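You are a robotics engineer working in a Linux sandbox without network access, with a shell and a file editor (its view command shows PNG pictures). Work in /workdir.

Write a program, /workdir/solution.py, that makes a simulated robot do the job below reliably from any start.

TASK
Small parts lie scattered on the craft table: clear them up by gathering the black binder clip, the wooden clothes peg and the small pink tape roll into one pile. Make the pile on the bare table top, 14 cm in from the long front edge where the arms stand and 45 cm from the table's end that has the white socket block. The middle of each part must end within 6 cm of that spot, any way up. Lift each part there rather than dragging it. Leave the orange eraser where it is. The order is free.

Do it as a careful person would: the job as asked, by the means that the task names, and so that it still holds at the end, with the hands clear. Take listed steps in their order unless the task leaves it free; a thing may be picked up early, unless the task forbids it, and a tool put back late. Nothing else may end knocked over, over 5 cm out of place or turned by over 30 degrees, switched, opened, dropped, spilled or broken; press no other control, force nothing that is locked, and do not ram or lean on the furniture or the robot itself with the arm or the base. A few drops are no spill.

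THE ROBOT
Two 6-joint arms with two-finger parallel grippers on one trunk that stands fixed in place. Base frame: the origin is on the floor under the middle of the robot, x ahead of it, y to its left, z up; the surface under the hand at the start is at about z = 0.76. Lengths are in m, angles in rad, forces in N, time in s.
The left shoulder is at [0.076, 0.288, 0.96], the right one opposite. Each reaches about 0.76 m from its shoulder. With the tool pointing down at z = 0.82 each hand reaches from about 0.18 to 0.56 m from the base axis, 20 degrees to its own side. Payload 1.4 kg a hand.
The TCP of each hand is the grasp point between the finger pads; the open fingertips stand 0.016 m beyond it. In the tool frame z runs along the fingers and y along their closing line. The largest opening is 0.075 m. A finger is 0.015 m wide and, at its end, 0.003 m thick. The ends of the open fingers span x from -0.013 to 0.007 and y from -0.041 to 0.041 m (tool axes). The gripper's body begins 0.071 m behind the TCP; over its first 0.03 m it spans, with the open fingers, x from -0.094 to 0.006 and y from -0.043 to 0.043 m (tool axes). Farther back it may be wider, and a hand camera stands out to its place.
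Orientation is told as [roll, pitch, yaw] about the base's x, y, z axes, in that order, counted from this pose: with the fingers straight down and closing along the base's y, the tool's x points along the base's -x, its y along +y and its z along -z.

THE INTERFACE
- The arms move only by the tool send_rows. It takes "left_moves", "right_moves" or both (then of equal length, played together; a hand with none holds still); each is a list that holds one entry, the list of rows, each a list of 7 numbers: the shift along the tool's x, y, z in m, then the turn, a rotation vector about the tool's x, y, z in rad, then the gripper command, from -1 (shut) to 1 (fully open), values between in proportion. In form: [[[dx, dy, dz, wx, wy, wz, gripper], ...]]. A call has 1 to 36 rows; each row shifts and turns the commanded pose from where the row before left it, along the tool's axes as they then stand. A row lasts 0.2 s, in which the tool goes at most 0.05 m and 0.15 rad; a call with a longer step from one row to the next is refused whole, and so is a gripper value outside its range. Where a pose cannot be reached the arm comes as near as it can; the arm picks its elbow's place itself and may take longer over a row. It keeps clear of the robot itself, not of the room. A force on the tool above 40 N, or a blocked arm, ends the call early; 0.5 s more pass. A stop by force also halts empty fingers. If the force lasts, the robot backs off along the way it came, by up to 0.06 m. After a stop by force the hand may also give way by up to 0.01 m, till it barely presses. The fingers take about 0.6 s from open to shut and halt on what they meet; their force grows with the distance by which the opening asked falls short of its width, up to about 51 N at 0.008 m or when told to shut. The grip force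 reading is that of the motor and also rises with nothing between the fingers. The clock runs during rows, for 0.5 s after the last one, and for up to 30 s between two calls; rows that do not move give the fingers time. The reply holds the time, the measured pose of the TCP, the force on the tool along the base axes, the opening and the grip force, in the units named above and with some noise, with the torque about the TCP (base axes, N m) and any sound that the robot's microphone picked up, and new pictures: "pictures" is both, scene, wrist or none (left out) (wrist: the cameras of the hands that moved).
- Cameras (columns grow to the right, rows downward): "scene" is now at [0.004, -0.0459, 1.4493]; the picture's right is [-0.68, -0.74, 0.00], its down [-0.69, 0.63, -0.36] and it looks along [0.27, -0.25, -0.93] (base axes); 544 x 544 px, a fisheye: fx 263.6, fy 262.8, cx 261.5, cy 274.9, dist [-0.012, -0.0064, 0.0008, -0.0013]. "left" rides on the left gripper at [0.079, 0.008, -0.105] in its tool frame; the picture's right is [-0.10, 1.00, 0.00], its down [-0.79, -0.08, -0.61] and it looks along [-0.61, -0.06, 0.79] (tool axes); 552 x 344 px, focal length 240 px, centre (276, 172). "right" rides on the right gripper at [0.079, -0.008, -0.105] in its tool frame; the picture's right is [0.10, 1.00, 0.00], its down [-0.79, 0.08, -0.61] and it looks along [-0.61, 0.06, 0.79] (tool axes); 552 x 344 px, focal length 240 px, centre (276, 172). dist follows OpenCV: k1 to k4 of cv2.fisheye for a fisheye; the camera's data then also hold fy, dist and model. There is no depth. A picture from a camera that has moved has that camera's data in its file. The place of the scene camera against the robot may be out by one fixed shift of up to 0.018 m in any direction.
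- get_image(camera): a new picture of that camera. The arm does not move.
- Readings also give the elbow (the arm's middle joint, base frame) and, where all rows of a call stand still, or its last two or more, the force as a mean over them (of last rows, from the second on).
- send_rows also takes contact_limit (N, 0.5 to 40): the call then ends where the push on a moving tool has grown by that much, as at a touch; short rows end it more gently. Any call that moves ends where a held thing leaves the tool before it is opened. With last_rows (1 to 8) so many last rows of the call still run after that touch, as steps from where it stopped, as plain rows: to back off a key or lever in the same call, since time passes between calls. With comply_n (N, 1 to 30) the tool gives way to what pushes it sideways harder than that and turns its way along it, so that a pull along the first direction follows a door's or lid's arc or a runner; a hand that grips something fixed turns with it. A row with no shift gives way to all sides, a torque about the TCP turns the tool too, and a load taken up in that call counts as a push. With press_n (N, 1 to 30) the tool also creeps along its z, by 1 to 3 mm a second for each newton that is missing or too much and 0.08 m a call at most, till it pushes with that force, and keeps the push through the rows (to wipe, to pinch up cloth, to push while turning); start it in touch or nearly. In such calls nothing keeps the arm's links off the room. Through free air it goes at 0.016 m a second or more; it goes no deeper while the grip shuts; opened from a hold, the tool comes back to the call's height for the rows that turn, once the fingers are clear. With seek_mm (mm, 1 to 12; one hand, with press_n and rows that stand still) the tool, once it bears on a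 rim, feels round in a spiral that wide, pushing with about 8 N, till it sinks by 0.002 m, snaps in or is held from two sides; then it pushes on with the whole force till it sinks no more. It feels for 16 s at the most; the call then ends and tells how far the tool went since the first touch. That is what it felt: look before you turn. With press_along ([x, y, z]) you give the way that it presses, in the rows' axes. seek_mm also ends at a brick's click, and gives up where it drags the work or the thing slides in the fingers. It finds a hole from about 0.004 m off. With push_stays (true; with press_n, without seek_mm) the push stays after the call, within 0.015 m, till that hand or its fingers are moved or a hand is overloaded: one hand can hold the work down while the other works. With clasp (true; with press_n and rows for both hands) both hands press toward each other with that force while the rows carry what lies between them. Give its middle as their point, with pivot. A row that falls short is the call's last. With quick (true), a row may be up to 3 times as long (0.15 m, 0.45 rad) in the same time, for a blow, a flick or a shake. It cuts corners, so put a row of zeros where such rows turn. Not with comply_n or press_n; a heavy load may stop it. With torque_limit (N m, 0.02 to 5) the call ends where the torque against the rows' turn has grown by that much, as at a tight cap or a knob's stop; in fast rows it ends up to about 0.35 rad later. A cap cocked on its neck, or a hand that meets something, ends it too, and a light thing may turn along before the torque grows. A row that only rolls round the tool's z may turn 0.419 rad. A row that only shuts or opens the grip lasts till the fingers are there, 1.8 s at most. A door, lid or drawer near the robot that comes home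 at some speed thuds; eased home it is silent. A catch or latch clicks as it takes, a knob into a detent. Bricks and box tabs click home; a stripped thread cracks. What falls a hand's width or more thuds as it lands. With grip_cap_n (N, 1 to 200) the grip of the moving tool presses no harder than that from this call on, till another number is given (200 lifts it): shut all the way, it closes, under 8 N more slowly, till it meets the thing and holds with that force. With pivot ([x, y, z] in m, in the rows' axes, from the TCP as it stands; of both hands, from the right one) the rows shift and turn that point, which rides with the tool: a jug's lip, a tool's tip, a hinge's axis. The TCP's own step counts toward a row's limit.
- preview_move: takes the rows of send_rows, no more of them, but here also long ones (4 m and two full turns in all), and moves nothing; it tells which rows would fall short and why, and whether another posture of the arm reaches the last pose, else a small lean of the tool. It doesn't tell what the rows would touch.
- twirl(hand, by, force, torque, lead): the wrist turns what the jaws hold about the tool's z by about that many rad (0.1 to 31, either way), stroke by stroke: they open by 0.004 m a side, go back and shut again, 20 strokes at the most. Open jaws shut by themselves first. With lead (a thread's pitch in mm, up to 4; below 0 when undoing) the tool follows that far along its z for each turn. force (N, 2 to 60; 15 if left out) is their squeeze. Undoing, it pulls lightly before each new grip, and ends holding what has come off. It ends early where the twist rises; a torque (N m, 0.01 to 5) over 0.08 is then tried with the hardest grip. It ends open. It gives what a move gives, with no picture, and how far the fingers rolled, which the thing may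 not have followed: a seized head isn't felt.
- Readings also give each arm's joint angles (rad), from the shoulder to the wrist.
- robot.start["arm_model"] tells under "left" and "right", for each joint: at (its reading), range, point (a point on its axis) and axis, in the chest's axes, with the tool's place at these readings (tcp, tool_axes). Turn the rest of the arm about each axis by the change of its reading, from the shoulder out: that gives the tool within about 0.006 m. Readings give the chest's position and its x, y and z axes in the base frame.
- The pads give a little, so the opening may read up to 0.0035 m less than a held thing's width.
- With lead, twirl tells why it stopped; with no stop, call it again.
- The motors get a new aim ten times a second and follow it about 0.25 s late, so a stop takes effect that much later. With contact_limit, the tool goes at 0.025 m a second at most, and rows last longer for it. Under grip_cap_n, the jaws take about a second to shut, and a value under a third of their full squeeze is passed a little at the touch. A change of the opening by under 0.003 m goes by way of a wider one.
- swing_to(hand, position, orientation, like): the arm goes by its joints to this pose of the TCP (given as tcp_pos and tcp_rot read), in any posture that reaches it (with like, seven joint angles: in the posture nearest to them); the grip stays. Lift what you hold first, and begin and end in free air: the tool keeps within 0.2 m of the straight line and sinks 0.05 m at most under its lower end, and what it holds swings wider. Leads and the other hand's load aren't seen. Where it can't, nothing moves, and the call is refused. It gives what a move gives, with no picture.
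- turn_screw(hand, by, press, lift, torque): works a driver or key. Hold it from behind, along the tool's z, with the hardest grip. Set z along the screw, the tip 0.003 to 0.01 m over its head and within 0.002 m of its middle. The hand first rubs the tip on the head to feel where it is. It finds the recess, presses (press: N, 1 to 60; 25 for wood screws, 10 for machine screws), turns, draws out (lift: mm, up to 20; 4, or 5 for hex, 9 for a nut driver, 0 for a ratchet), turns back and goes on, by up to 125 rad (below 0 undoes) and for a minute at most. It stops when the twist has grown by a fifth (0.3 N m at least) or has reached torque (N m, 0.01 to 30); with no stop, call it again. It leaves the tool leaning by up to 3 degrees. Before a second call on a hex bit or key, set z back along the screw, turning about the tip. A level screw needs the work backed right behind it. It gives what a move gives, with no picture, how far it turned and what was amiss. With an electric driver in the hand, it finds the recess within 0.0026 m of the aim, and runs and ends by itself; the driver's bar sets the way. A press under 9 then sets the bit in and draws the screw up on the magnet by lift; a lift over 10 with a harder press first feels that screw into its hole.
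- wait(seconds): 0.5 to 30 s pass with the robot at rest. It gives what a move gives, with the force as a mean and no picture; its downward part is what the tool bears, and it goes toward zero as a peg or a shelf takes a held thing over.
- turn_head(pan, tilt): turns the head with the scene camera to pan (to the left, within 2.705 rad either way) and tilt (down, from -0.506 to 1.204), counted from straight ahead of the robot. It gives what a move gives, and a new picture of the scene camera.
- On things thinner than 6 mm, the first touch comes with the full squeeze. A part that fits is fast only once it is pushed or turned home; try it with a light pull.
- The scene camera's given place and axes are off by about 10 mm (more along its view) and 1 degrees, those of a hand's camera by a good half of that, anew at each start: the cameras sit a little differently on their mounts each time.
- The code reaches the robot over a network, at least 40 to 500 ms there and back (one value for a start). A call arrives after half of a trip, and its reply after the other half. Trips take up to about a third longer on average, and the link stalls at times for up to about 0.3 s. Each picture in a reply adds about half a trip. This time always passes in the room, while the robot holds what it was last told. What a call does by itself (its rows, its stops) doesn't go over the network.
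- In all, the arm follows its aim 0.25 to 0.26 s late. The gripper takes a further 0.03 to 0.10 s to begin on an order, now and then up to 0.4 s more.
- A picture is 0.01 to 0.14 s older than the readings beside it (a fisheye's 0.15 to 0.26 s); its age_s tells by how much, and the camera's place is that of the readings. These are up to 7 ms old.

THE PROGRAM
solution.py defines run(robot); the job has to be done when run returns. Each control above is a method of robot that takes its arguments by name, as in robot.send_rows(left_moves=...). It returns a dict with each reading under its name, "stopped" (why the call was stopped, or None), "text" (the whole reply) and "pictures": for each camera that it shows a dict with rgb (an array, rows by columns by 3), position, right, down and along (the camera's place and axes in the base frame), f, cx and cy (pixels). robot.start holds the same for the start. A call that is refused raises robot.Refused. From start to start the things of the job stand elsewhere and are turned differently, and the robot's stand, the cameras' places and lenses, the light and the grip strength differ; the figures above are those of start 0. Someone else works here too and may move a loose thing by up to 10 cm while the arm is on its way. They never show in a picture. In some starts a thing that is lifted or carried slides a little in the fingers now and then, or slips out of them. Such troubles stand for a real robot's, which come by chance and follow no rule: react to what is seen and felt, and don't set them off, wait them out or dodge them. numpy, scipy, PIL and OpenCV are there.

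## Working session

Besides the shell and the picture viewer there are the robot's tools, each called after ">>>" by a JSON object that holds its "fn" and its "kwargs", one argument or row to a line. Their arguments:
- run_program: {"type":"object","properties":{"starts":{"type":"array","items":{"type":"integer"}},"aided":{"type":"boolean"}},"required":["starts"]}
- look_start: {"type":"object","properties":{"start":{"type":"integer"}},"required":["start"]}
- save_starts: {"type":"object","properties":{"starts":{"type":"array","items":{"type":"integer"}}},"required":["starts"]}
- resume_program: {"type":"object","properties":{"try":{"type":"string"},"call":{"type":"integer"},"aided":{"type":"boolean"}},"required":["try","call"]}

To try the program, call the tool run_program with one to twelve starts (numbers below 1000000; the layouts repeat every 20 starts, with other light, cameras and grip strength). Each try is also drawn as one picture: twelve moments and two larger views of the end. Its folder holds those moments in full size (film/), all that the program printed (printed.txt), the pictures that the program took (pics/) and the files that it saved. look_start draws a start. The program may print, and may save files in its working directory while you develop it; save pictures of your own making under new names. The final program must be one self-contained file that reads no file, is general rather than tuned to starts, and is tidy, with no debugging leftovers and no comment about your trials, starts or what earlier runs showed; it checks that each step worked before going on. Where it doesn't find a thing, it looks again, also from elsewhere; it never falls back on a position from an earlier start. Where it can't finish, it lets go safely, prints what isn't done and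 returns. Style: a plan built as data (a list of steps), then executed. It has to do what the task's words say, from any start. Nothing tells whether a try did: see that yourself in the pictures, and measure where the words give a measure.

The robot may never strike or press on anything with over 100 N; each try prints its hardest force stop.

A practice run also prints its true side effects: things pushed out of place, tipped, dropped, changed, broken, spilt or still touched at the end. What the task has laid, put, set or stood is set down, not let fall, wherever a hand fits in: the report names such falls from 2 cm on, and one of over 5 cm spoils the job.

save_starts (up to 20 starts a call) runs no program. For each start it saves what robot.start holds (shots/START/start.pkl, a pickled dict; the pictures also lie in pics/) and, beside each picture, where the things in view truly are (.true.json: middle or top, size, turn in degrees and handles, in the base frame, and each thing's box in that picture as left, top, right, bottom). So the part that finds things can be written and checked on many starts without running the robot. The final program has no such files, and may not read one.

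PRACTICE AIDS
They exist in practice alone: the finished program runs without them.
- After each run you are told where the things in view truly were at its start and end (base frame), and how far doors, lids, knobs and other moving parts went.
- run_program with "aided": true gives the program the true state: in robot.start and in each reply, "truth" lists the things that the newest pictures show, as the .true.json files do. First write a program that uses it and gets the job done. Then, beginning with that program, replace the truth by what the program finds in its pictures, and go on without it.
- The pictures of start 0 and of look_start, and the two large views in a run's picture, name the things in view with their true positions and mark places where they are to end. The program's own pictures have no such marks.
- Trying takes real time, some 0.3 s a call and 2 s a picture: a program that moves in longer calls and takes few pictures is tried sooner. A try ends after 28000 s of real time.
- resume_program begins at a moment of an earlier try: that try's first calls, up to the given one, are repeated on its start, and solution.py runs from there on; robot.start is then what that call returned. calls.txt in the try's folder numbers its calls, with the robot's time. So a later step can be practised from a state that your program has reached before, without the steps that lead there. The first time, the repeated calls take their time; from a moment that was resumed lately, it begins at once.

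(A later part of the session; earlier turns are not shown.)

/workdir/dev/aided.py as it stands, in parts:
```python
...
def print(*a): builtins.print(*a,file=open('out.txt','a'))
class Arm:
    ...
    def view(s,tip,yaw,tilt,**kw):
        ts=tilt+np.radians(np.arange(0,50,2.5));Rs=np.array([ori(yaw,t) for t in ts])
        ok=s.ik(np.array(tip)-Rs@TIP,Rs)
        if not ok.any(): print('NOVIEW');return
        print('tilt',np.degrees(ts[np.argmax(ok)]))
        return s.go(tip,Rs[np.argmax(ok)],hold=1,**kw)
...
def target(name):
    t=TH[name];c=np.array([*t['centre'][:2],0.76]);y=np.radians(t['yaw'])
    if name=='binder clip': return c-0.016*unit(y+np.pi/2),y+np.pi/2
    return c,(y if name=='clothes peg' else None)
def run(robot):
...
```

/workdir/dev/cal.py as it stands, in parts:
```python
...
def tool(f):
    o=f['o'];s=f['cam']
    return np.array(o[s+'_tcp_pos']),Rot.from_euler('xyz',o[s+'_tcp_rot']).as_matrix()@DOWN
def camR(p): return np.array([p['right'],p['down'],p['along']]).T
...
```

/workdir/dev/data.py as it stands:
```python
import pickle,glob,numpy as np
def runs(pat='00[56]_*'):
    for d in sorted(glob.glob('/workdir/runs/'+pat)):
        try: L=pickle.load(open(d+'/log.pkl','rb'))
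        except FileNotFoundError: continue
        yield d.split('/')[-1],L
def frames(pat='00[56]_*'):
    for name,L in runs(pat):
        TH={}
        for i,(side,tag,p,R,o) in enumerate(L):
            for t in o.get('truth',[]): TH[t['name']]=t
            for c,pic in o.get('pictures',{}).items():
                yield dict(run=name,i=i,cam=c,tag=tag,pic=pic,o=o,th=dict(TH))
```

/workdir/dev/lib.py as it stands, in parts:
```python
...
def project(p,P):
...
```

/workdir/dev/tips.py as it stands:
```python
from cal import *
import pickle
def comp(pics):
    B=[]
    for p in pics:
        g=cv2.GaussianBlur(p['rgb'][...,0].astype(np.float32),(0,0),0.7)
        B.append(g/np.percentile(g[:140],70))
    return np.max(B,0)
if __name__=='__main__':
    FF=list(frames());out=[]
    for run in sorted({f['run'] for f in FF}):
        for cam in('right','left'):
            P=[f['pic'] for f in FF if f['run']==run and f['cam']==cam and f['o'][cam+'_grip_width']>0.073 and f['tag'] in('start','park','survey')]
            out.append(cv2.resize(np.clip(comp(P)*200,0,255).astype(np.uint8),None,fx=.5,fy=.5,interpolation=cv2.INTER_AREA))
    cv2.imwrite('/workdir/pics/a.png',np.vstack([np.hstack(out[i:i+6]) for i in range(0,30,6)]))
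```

View /workdir/pics/a.png

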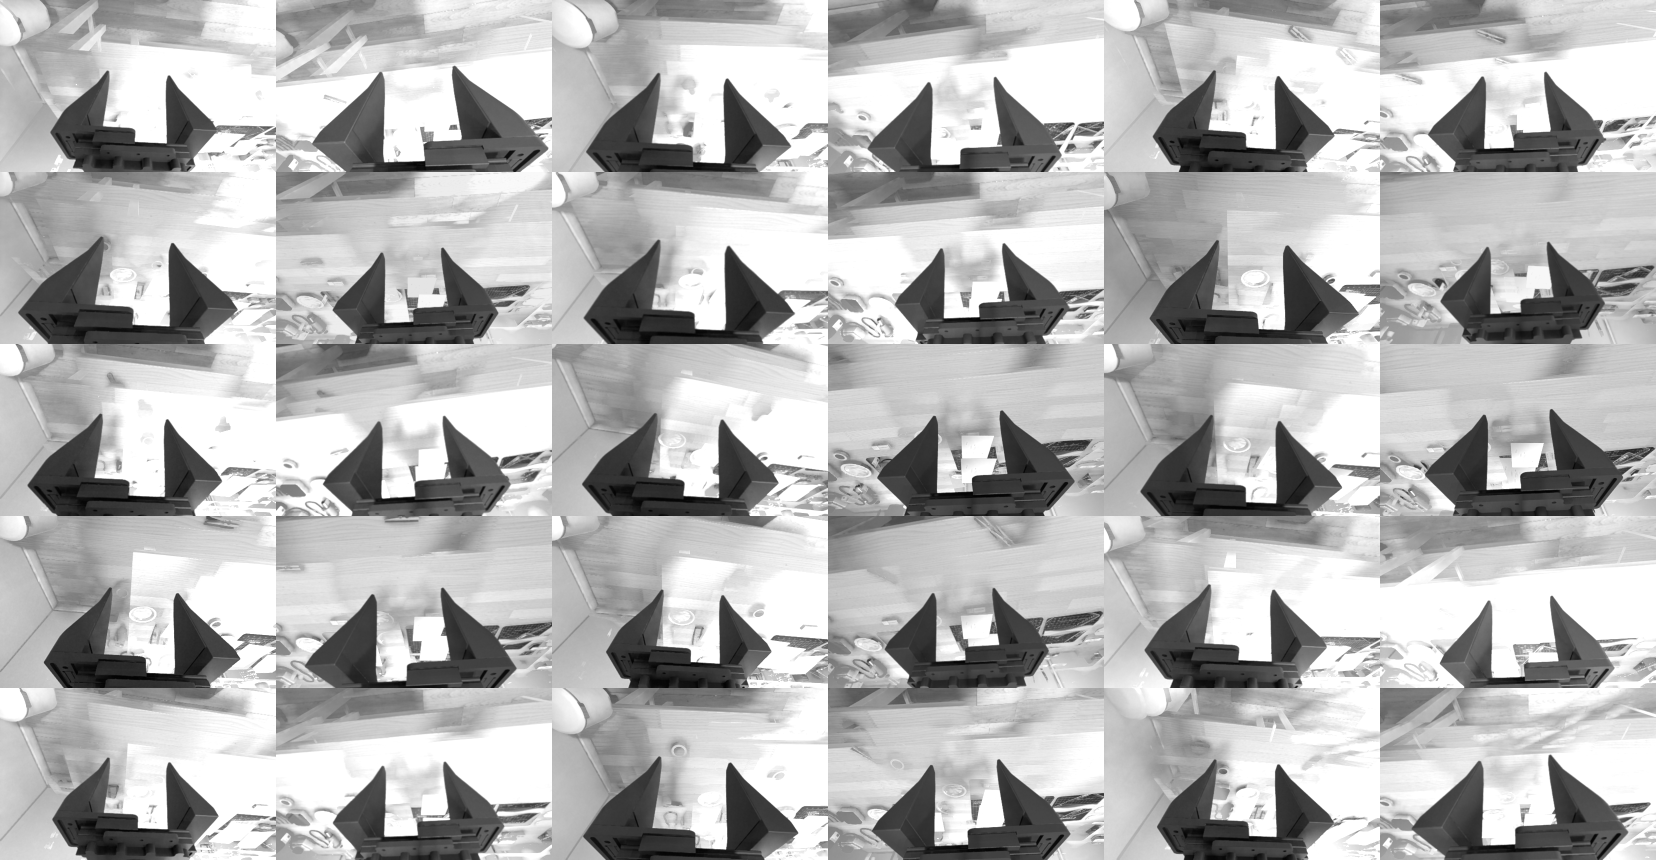

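```bash
cd /workdir/dev; cat > tips2.py <<'E'
from tips import *
def gripmask(P):
    m=(comp(P)<0.5).astype(np.uint8);m[:110]=0
    m=cv2.morphologyEx(m,cv2.MORPH_OPEN,np.ones((2,2)))
    n,lab=cv2.connectedComponents(m)
    return lab==np.bincount(lab[300:][lab[300:]>0]).argmax()
def tips(m):
    r=[]
    for a,b in((170,276),(276,385)):
        ys,xs=np.nonzero(m[:,a:b]);k=ys<=ys.min()+3
        r.append([xs[k].mean()+a,ys.min()])
    return np.array(r)
def mount(f):
    p,R=tool(f);return R.T@(f['pic']['position']-p),R.T@camR(f['pic'])
def fit(f,T,TIPS):
    c,Rc=mount(f)
    def res(x):
        d=(TIPS-c-x)@Rc;return (d[:,:2]/d[:,2:]*240+[276,172]-T).ravel()
    s=least_squares(res,np.zeros(3),x_scale=0.01);return s.x,s.fun
TIPS=np.array([[0.002,-0.039,0.016],[0.002,0.039,0.016]])
if __name__=='__main__':
    FF=list(frames());X={'left':[],'right':[]};S=[]
    for run in sorted({f['run'] for f in FF}):
        for cam in('right','left'):
            F=[f for f in FF if f['run']==run and f['cam']==cam and f['o'][cam+'_grip_width']>0.073 and f['tag'] in('start','park','survey')]
            m=gripmask([f['pic'] for f in F]);T=tips(m);x,r=fit(F[0],T,TIPS);X[cam].append(np.r_[x*1000,r]);S.append((run,cam,m,x,mount(F[0])))
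    for c in X: print(c,np.mean(X[c],0),np.std(X[c],0),np.abs(X[c]).max(0))
    pickle.dump(S,open('masks.pkl','wb'))
    # space carving of one finger, as seen from all mounts
    G=np.stack(np.meshgrid(np.arange(-.06,.03,.001),np.arange(.0375,.08,.001),np.arange(-.07,.02,.001),indexing='ij'),-1)
    acc=np.zeros(G.shape[:3]);n=0
    for run,cam,m,x,(c,Rc) in S:
        for sg in(1,-1):
            d=(G*[1,sg,1]-c-x)@Rc;uv=(d[...,:2]/d[...,2:]*240+[276,172]).round().astype(int)
            acc+=m[np.clip(uv[...,1],0,343),np.clip(uv[...,0],0,551)];n+=1
    ok=acc>0.85*n
    for k in range(G.shape[2]-1,0,-5):
        P=G[:,:,k][ok[:,:,k]]
        if len(P): print('z %.3f'%G[0,0,k,2],P.min(0)*1000,P.max(0)*1000)
E
python3 tips2.py
```

```text
left [-0.2  0.7  2.8 -0.2 -2.1  0.1  2.1] [9.  3.8 7.4 0.6 8.9 0.6 8.6] [25.1  7.8 18.8  2.6 36.4  2.5 35.3]
right [-3.2 -2.6  1.  -0.   0.1  0.  -0.1] [5.9 3.9 6.3 0.  0.5 0.  0.5] [12.7 10.7 13.1  0.1  0.9  0.1  0.9]
z 0.020 [-60.   39.5  20. ] [-1.  79.5 20. ]
z 0.015 [-60.   37.5  15. ] [ 2.  79.5 15. ]
z 0.010 [-60.   37.5  10. ] [ 5.  79.5 10. ]
z 0.005 [-60.   37.5   5. ] [ 6.  79.5  5. ]
z 0.000 [-60.   37.5   0. ] [ 7.  79.5  0. ]
z -0.005 [-60.   37.5  -5. ] [ 8.  79.5 -5. ]
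z -0.010 [-60.   37.5 -10. ] [  9.   79.5 -10. ]
z -0.015 [-60.   37.5 -15. ] [  9.   79.5 -15. ]
z -0.020 [-60.   37.5 -20. ] [ 10.   79.5 -20. ]
z -0.025 [-60.   37.5 -25. ] [ 12.   79.5 -25. ]
z -0.030 [-60.   37.5 -30. ] [ 13.   79.5 -30. ]
z -0.035 [-60.   37.5 -35. ] [ 15.   79.5 -35. ]
z -0.040 [-60.   37.5 -40. ] [ 17.   79.5 -40. ]
z -0.045 [-60.   37.5 -45. ] [ 18.   79.5 -45. ]
z -0.050 [-60.   37.5 -50. ] [ 20.   72.5 -50. ]
z -0.055 [-60.   37.5 -55. ] [ 21.   66.5 -55. ]
z -0.060 [-60.   37.5 -60. ] [ 23.   63.5 -60. ]
z -0.065 [-60.   37.5 -65. ] [ 25.   56.5 -65. ]
```

```bash
cd /workdir/dev; cat > feat.py <<'E'
from tips2 import *
def tips(m):
    top=np.where(m.any(0),m.argmax(0),999).astype(float)
    a=int(top.argmin());far=np.abs(np.arange(552)-a)>90;b=int(np.where(far,top,999).argmin());r=[]
    for u in sorted((a,b)):
        k=np.nonzero((top<=top[u]+3)&(np.abs(np.arange(552)-u)<12))[0];r.append([k.mean(),top[u]])
    return np.array(r)
def allframes(pat='00[56]_*'):
    FF=list(frames(pat))
    for run in sorted({f['run'] for f in FF}):
        for cam in('right','left'):
            F=[f for f in FF if f['run']==run and f['cam']==cam and f['o'][cam+'_grip_width']>0.073 and f['tag'] in('start','park','survey')]
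            m=gripmask([f['pic'] for f in F]);x,r=fit(F[0],tips(m),TIPS)
            if np.abs(r).max()>2: print('bad',run,cam,r)
            for f in FF:
                if f['run']==run and f['cam']==cam:
                    f['shift']=x;f['raw']=f['pic'];f['pic']=dict(f['pic'],position=f['pic']['position']+tool(f)[1]@x)
    return FF
def ortho(p,c,half=0.06,res=0.001,z=0.768):
    g=np.arange(-half,half,res);X,Y=np.meshgrid(c[0]-g,c[1]-g,indexing='ij')
    uv=np.nan_to_num(project(p,np.stack([X,Y,np.full_like(X,z)],-1)),nan=-10).astype(np.float32)
    return cv2.remap(p['rgb'],uv[...,0],uv[...,1],cv2.INTER_LINEAR)
if __name__=='__main__':
    FF=allframes();rows=[];seen=set()
    for tag in('survey','hover clothes peg'):
        A=[]
        for f in FF:
            if f['tag']==tag and f['cam']=='left' and (f['run'],tag) not in seen:
                seen.add((f['run'],tag))
                im=ortho(f['pic'],f['th']['clothes peg']['centre'],0.058)
                L=np.log(cv2.GaussianBlur(im.astype(np.float32),(0,0),0.8)+4)
                ch=[L[...,1],L[...,0]-L[...,1],L[...,1]-L[...,2]]
                ch=[np.clip(128+(c-np.median(c))*k,0,255).astype(np.uint8)[...,None].repeat(3,2) for c,k in zip(ch,(200,600,600))]
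                A.append(np.vstack([im]+ch))
        rows.append(np.hstack(A))
    cv2.imwrite('/workdir/pics/a.png',np.vstack(rows)[...,::-1])
E
python3 feat.py
```

```text
bad 006_start4 left [ -2.6 -36.4   2.5  35.3]
```

View /workdir/pics/a.png

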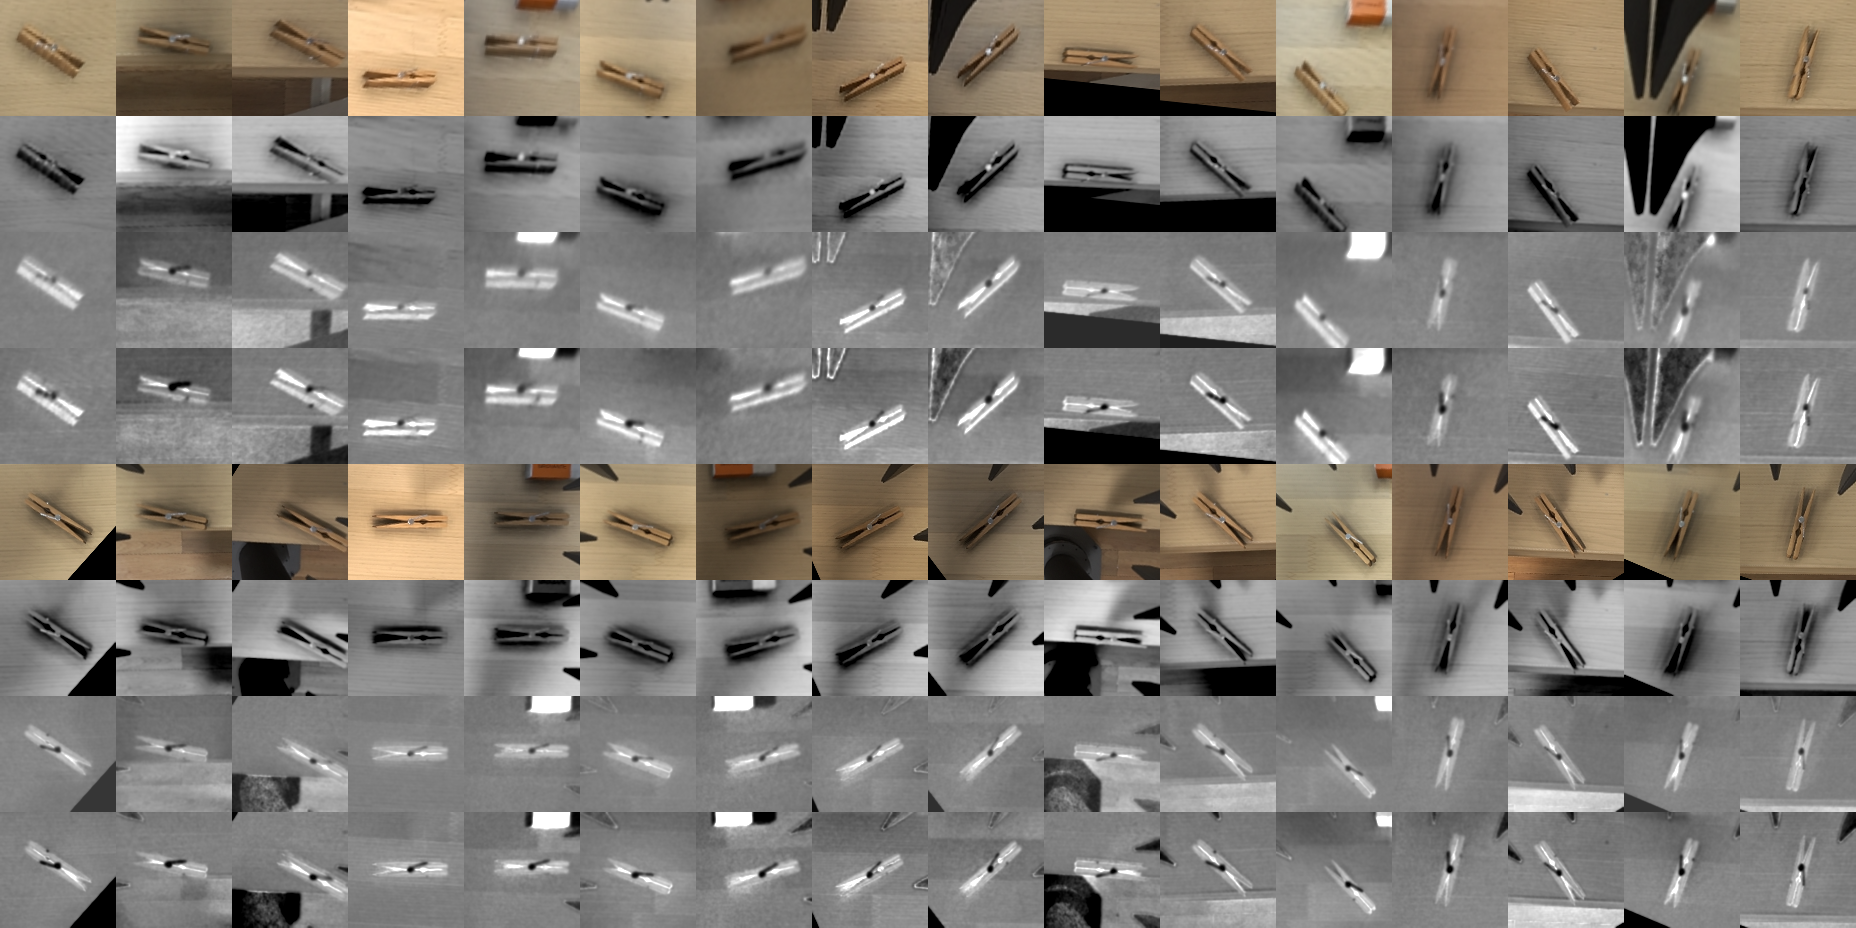

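```bash
cd /workdir/dev; cat > clipv.py <<'E'
from feat import *
FF=allframes();A=[]
for f in FF:
    if f['cam']!='scene' and f['tag'] in('hover binder clip','edge','check','rise binder clip','hover clothes peg','down clothes peg') and 'binder clip' in [t['name'] for t in f['o']['truth']]:
        t=f['th']['binder clip'];uv=project(f['pic'],np.array(t['centre']));d=(np.array(t['centre'])-f['pic']['position'])@f['pic']['along']
        if 60<uv[0]<490 and 50<uv[1]<150 and d<0.2:
            h=int(0.036/d*240);u,v=uv.astype(int)
            im=cv2.getRectSubPix(f['pic']['rgb'],(2*h,2*h),(float(u),float(v)))
            im=cv2.resize(im,(200,200),interpolation=cv2.INTER_CUBIC).astype(float)
            A.append(np.clip(255*(im/np.percentile(im,95))**0.7,0,255).astype(np.uint8))
print(len(A));A=A[:36]
while len(A)%9: A.append(A[0]*0)
cv2.imwrite('/workdir/pics/a.png',np.vstack([np.hstack(A[i:i+9]) for i in range(0,len(A),9)])[...,::-1])
E
python3 clipv.py
```

```text
bad 006_start4 left [ -2.6 -36.4   2.5  35.3]
44
```

View /workdir/pics/a.png

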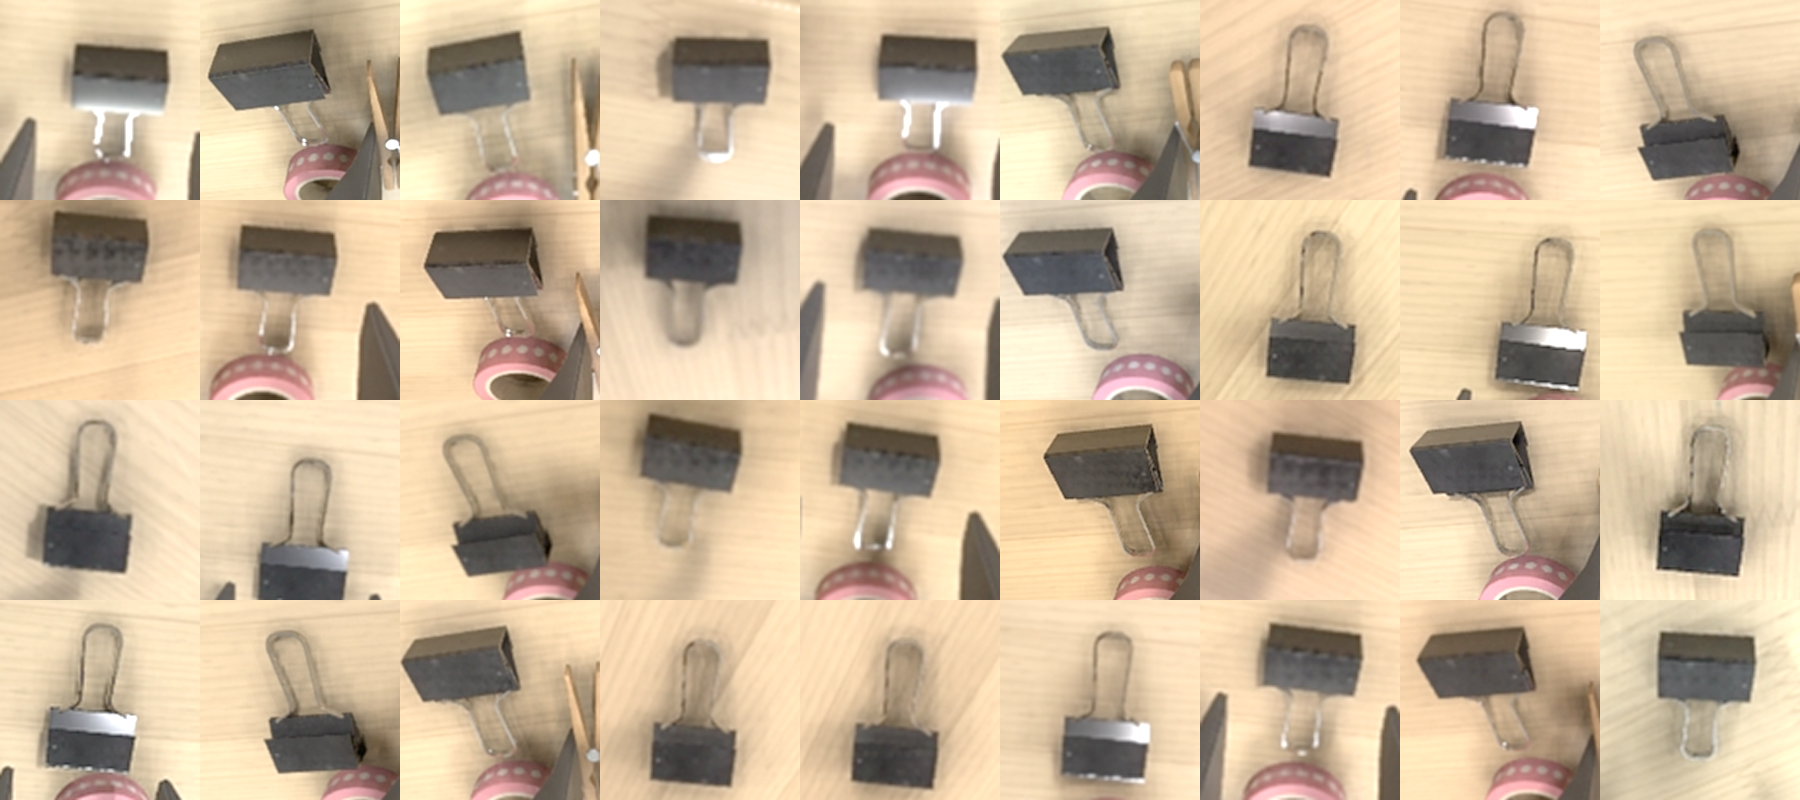

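```bash
cd /workdir/dev; cat > vision.py <<'E'
from dataclasses import dataclass

import cv2
import numpy as np
from scipy.optimize import least_squares
from scipy.spatial import cKDTree
from scipy.spatial.transform import Rotation

TABLE_Z = 0.76
SPOT_FROM_FRONT = 0.14
SPOT_FROM_END = 0.45
FULL_OPENING = 0.075
UP = np.array([0.0, 0.0, 1.0])
TOOL_DOWN = np.diag([-1.0, 1.0, -1.0])
TIP = np.array([0.0, 0.0, 0.016])  # between the fingertips, tool frame


# ---------------------------------------------------------------- geometry

def rot(vector):
    return Rotation.from_rotvec(vector).as_matrix()


def heading(angle):
    return np.array([np.cos(angle), np.sin(angle)])


def turned(points, angle):
    """Plane points turned about the origin."""
    c, s = np.cos(angle), np.sin(angle)
    return np.asarray(points) @ np.array([[c, s], [-s, c]])


def wrapped(angle, period=2 * np.pi):
    return (angle + period / 2) % period - period / 2


def ramp(value, low, high):
    return np.clip((value - low) / (high - low), 0, 1)


def box(xs, ys, zs):
    return np.array([(x, y, z) for x in xs for y in ys for z in zs])


def disc(radius, zs):
    return np.array([(*radius * heading(a), z) for a in np.arange(24) * np.pi / 12 for z in zs])


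def project(picture, points):
    """Pixels of base-frame points; far outside the picture for points behind the camera."""
    ray = points - picture["position"]
    x, y, z = ray @ picture["right"], ray @ picture["down"], ray @ picture["along"]
    if picture.get("model") == "fisheye":
        radius = np.hypot(x, y) + 1e-9
        angle = np.arctan2(radius, z)
        scale = angle * np.polyval([*picture["dist"][::-1], 1], angle ** 2) / radius
    else:
        scale = 1 / np.maximum(z, 1e-4)
    return np.stack([picture["cx"] + picture["f"] * scale * x,
                     picture["cy"] + picture.get("fy", picture["f"]) * scale * y], -1)


def fill_hull(image, pixels, value=1):
    hull = cv2.convexHull(np.round(np.clip(pixels, -2000, 2000) * 16).astype(np.int32))
    return cv2.fillConvexPoly(image, hull, value, shift=4)


def grown(mask, radius):
    kernel = cv2.getStructuringElement(cv2.MORPH_ELLIPSE, (2 * radius + 1,) * 2)
    return cv2.dilate(mask.astype(np.uint8), kernel) > 0


# ---------------------------------------------------------------- the parts

@dataclass(eq=False)
class Part:
    """A part in its own frame: origin on the table under the grasp, jaws closing along y."""
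    name: str
    body: np.ndarray          # corners of the solid that shows in pictures
    colour: object            # top view -> how much each cell looks like the body
    period: float             # the turn after which it looks the same; 0 if it is round
    width: float              # between the jaws
    middle: float = 0.0       # x of the middle of the whole part
    hole: np.ndarray = None
    wires: np.ndarray = None


def pink(view):
    return ramp(np.minimum(view.red / 0.3, -view.yellow / 0.3), 0.25, 0.55)


def black(view):
    """Dark, or colourless right beside something dark, as a glint is."""
    dark = ramp(-view.light, 0.55, 0.85) * (view.red < 0.2)
    grey = ramp(-view.light - 2 * (view.red + view.yellow), 0.6, 0.9) * (view.red < 0.1)
    return np.maximum(dark, grey * grown((dark > 0.9) & view.seen, view.cells(0.009)))


def tan(view):
    """A little warmer than the table, but away from anything really orange."""
    orange = (view.red > 0.42) & (view.light > -0.9) & (view.yellow > 0)
    warm = ramp(view.red + 0.6 * view.yellow, 0.05, 0.13) * (view.yellow > -0.03)
    return warm * ~grown(cv2.medianBlur(orange.astype(np.uint8), 5), view.cells(0.004))


TAPE = Part("tape roll", disc(0.022, (0, 0.015)), pink, 0, 0.044, hole=disc(0.017, (0.015,)))
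CLIP = Part("binder clip",
            np.array([(x, y, z) for x, z in ((-0.010, 0), (-0.005, 0.016), (0.012, 0.003), (0.012, 0))
                      for y in (-0.016, 0.016)]),
            black, 2 * np.pi, 0.032, middle=0.016, wires=box((0.020, 0.042), (-0.006, 0.006), (0.002,)))
PEG = Part("clothes peg", box((-0.035, 0.035), (-0.006, 0.006), (0, 0.010)), tan, np.pi, 0.013)
PARTS = (TAPE, CLIP, PEG)


@dataclass
class Sighting:
    part: Part
    xy: np.ndarray
    yaw: float
    score: float = 1.0

    def placed(self, points):
        """Points of the part's frame, laid where it was seen; z stays the height over the table."""
        return np.c_[self.xy + turned(points[:, :2], self.yaw), points[:, 2]]

    @property
    def middle(self):
        return self.xy + self.part.middle * heading(self.yaw)


@dataclass
class Edge:
    """A straight edge of the table; inward is the heading from it onto the top."""
    xy: np.ndarray
    inward: float

    def depth(self, points):
        return (points - self.xy) @ heading(self.inward)


# ---------------------------------------------------------------- seeing

class TopView:
    """A picture laid flat on a level plane, its colours counted from those of the bare wood."""

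    def __init__(self, picture, centre, reach, cell, level=TABLE_Z, edges=()):
        self.camera, self.cell, self.level = picture["position"], cell, level
        self.origin = np.asarray(centre) - reach
        self.xy = self.origin + cell * np.stack(
            np.indices(np.round(2 * np.broadcast_to(reach, 2) / cell).astype(int)), -1)
        pixels = project(picture, np.dstack([self.xy, np.full(self.xy.shape[:2], level)]))
        pixels = np.clip(pixels, -9, 9999).astype(np.float32)
        clear = picture.get("clear", np.ones(picture["rgb"].shape[:2])).astype(np.float32)
        self.seen = cv2.remap(clear, pixels, None, cv2.INTER_LINEAR) > 0.99
        smooth = cv2.GaussianBlur(picture["rgb"].astype(np.float32), (0, 0), 0.6)
        r, g, b = cv2.split(np.log(cv2.remap(smooth, pixels, None, cv2.INTER_LINEAR) + 5))
        self.raw = np.dstack([r - g, g - b, g])
        self.set_table(edges)

    def cells(self, length):
        return max(1, int(round(length / self.cell)))

    def set_table(self, edges):
        """Take the table to lie within these edges, and learn the colour of its wood."""
        self.table = np.ones_like(self.seen)
        for edge in edges:
            self.table &= edge.depth(self.xy) > 0
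        sample = self.seen & self.table
        if edges:
            sample &= edges[0].depth(self.xy) < 0.27
        if sample.sum() < 100:
            self.seen[:] = False
            sample = ~self.seen
        sample &= self.raw[..., 2] >= np.percentile(self.raw[sample][:, 2], 90) - 0.8
        wood = np.broadcast_to(np.median(self.raw[sample], axis=0), self.raw.shape)
        for tolerance, darkest in ((1.3, -1.0), (1.0, -0.6), (1.0, -0.4)):
            red, yellow, light = cv2.split(self.raw - wood)
            bare = (np.hypot(red / 0.045, yellow / 0.07) < tolerance) & (light > darkest)
            bare &= self.seen & self.table
            wood = self.spread(self.raw, bare, 0.012, self.spread(self.raw, bare, 0.05, wood))
        self.red, self.yellow, self.light = cv2.split(self.raw - wood)

    def spread(self, values, mask, radius, default):
        """The local mean of the masked values, giving way to the default where there are few."""
        size = (2 * self.cells(radius) + 1,) * 2
        weight = cv2.blur(cv2.blur(mask.astype(np.float32), size), size)[..., None]
        total = cv2.blur(cv2.blur(values * mask[..., None], size), size)
        return (total + 0.03 * default) / (weight + 0.03)

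    def outline(self, points):
        """Where points at a height over the plane show in the view, as (column, row)."""
        height = self.camera[2] - self.level
        shown = self.camera[:2] + (points[:, :2] - self.camera[:2]) * height / (height - points[:, 2:])
        return ((shown - self.origin) / self.cell)[:, ::-1]

    def find_edge(self, guess, span, length):
        """The line near the guess where wood meets something else, or None.

        It is sought within span of the guess, along length[0] to length[1] from the guess's point.
        """
        steps, band = np.arange(*length, 0.003), self.cells(0.008)
        offsets = np.arange(-self.cells(span) - band, self.cells(span) + band + 1) * self.cell
        layers = np.dstack([self.raw, np.hypot(self.red / 0.06, self.yellow / 0.1) < 1,
                            self.seen]).astype(np.float32)
        best, best_score = None, 0.45
        for inward in guess.inward + np.radians(np.arange(-8, 8.1, 0.5)):
            grid = guess.xy + turned(np.stack(np.meshgrid(offsets, steps), -1), inward)
            cells = ((grid - self.origin) / self.cell)[..., ::-1].astype(np.float32)
            sums = np.cumsum(cv2.remap(layers, cells, None, cv2.INTER_LINEAR), axis=1) / band
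            inner = sums[:, 2 * band:] - sums[:, band:-band]
            outer = sums[:, band:-band] - sums[:, :-2 * band]
            seen = np.minimum(inner[..., 4], outer[..., 4]) > 0.99
            change = np.linalg.norm((outer - inner)[..., :3] / (0.06, 0.12, 0.8), axis=2)
            score = (np.tanh(change) * inner[..., 3] * seen).sum(0) / np.maximum(seen.sum(0), 25)
            at = score.argmax()
            if score[at] > best_score:
                point = grid[seen[:, at], at + band].mean(0)
                best, best_score = Edge(point, inward), score[at]
        self.edge_score = best_score
        return best

    def find(self, part):
        """The places where the part's outline fits its colour, best first."""
        known = self.seen & self.table
        colour = (part.colour(self) * known).astype(np.float32)
        blobs = cv2.GaussianBlur(colour, (0, 0), 0.009 / self.cell)
        blobs -= cv2.GaussianBlur(colour, (0, 0), 0.025 / self.cell)
        peaks = (blobs > 0.05) & (blobs == cv2.dilate(blobs, np.ones((self.cells(0.04),) * 2)))
        peaks = np.argwhere(peaks)[np.argsort(-blobs[peaks])[:6]]
        fits = [self.fit(part, colour, known, peak) for peak in peaks]
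        return sorted(fits, key=lambda fit: -fit.score)

    def fit(self, part, colour, known, peak):
        """Slide and turn the part's outline about a peak of its colour for the best overlap."""
        size, slide = self.cells(0.055), self.cells(0.028)

        def crop(layer):
            wide = np.pad(layer.astype(np.float32), size + slide)
            return wide[peak[0]:, peak[1]:][:2 * (size + slide) + 1, :2 * (size + slide) + 1]

        def stencil(points):
            pixels = self.outline(trial.placed(points)) - peak[::-1] + size
            return fill_hull(np.zeros((2 * size + 1,) * 2, np.uint8), pixels) > 0

        def total(layer, mask):
            return cv2.matchTemplate(layer, mask.astype(np.float32), cv2.TM_CCORR)

        if part.wires is not None:
            bright = np.clip(self.light * 100 + 150, 0, 255).astype(np.uint8)
            thin = cv2.absdiff(bright, cv2.medianBlur(bright, 2 * self.cells(0.005) + 1)) / 100
            wires = crop(ramp(thin, 0.04, 0.2) * known * ~grown(colour > 0.5, self.cells(0.003)))
        colour, unknown = crop(colour), 1 - crop(known)
        best = Sighting(part, self.xy[tuple(peak)], 0.0, -1.0)
        for yaw in np.arange(0, max(part.period, 0.01), np.radians(3)):
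            trial = Sighting(part, self.xy[tuple(peak)], yaw)
            body = stencil(part.body)
            rim = grown(body, self.cells(0.008)) & ~body
            if part.hole is not None:
                body &= ~stencil(part.hole)
            score = total(colour, body) / (
                body.sum() - 0.6 * total(unknown, body) + total(colour, rim) + 0.1 * total(unknown, rim))
            if part.wires is not None:
                handle = stencil(part.wires)
                score *= 0.85 + 0.5 * total(wires, handle) / max(handle.sum(), 1)
            at = np.array(np.unravel_index(score.argmax(), score.shape))
            if score.max() > best.score:
                best = Sighting(part, trial.xy + (at - slide) * self.cell, yaw, float(score.max()))
        return best


def finger_corners(opening, side):
    """The corners of a hull round one finger, in the tool frame."""
    half = opening / 2
    corners = np.r_[box((-0.005, 0.003), (half, half + 0.003), (0.016,)),
                    box((-0.020, 0.007), (half, half + 0.014), (-0.030,)),
                    box((-0.045, 0.008), (half, half + 0.030), (-0.071,))]
    return corners * (1, side, 1)


def fingertip_pixels(pictures):
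    """The open fingertips: the two peaks of the dark shape that all the pictures share."""
    top, left = 105, 150
    brightest = np.max([cv2.GaussianBlur(p["rgb"][top:225, left:400, 0], (0, 0), 0.7) for p in pictures], 0)
    bright = np.log(brightest + 5.0)
    dark = bright < np.mean(np.percentile(bright, (4, 50)))
    labels = cv2.connectedComponents(dark.astype(np.uint8))[1]
    fingers = dark & np.isin(labels, labels[-1])
    skyline = np.where(fingers.any(0), fingers.argmax(0), len(fingers))
    columns = np.arange(len(skyline))
    first = skyline.argmin()
    second = np.where(abs(columns - first) > 90, skyline, len(fingers)).argmin()
    return np.array([(left + columns[(abs(columns - peak) < 12) & (skyline <= skyline[peak] + 3)].mean(),
                      top + skyline[peak]) for peak in sorted((first, second))])
E
cat > vt.py <<'E'
import sys; sys.path.insert(0,'/workdir/dev')
from vision import *
from data import frames
import pickle
np.set_printoptions(precision=1,suppress=True,linewidth=200)
NAMES={'tape roll':'paper tape roll','binder clip':'binder clip','clothes peg':'clothes peg'}
def tool(f):
    o=f['o'];s=f['cam']
    return np.array(o[s+'_tcp_pos']),Rotation.from_euler('xyz',o[s+'_tcp_rot']).as_matrix()@TOOL_DOWN
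def prep(pat='00[56]_*'):
    FF=list(frames(pat))
    for run in sorted({f['run'] for f in FF}):
        for cam in('right','left'):
            F=[f for f in FF if f['run']==run and f['cam']==cam and f['o'][cam+'_grip_width']>0.073 and f['tag'] in('start','park','survey')]
            T=fingertip_pixels([f['pic'] for f in F]);p,R=tool(F[0]);pic=F[0]['pic']
            tips=p+np.array([[0.002,-0.039,0.016],[0.002,0.039,0.016]])@R.T
            s=least_squares(lambda x:(project(pic,tips-R@x)-T).ravel(),np.zeros(3),x_scale=0.01)
            if np.abs(s.fun).max()>1.2 or np.abs(s.x).max()>0.02: print('bad',run,cam,s.fun,s.x*1000)
            for f in FF:
                if f['run']==run and f['cam']==cam:
                    p,R=tool(f);pic=f['pic']=dict(f['pic'],position=f['pic']['position']+R@s.x)
                    m=np.zeros(pic['rgb'].shape[:2],np.uint8);w=f['o'][cam+'_grip_width']
                    for c in(finger_corners(w,1),finger_corners(w,-1),box((-0.06,0.008),(-0.068,0.068),(-0.071,-0.085))):
                        fill_hull(m,project(pic,p+c@R.T))
                    pic['clear']=~grown(m,2);f['tip']=p+R@TIP
    for f in FF:
        e=np.array(f['th']['front table edge']['top'][:2]);f['goal']=e+[0.005,-0.4];f['corner']=f['goal']-[0.14,0.45]
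    return FF
def grid(A,n,out='/workdir/pics/a.png'):
    A=list(A)
    while len(A)%n: A.append(A[0]*0)
    cv2.imwrite(out,np.vstack([np.hstack(A[i:i+n]) for i in range(0,len(A),n)])[...,::-1])
if __name__=='__main__':
    FF=prep();A=[]
    for f in FF:
        if f['tag'] in('hover clothes peg','hover paper tape roll','carry binder clip','shut clothes peg') and f['run'] in('005_start1','006_start11','005_start9'):
            im=f['pic']['rgb'].copy();cs,_=cv2.findContours((~f['pic']['clear']).astype(np.uint8),cv2.RETR_LIST,1);cv2.drawContours(im,cs,-1,(0,255,0),1);A.append(im)
    grid(A[:9],3)
E
python3 vt.py
```

```text
bad 006_start5 left [ 0.1  1.2 -0.1 -1.2] [ 3.2  1.4 -2.9]
```

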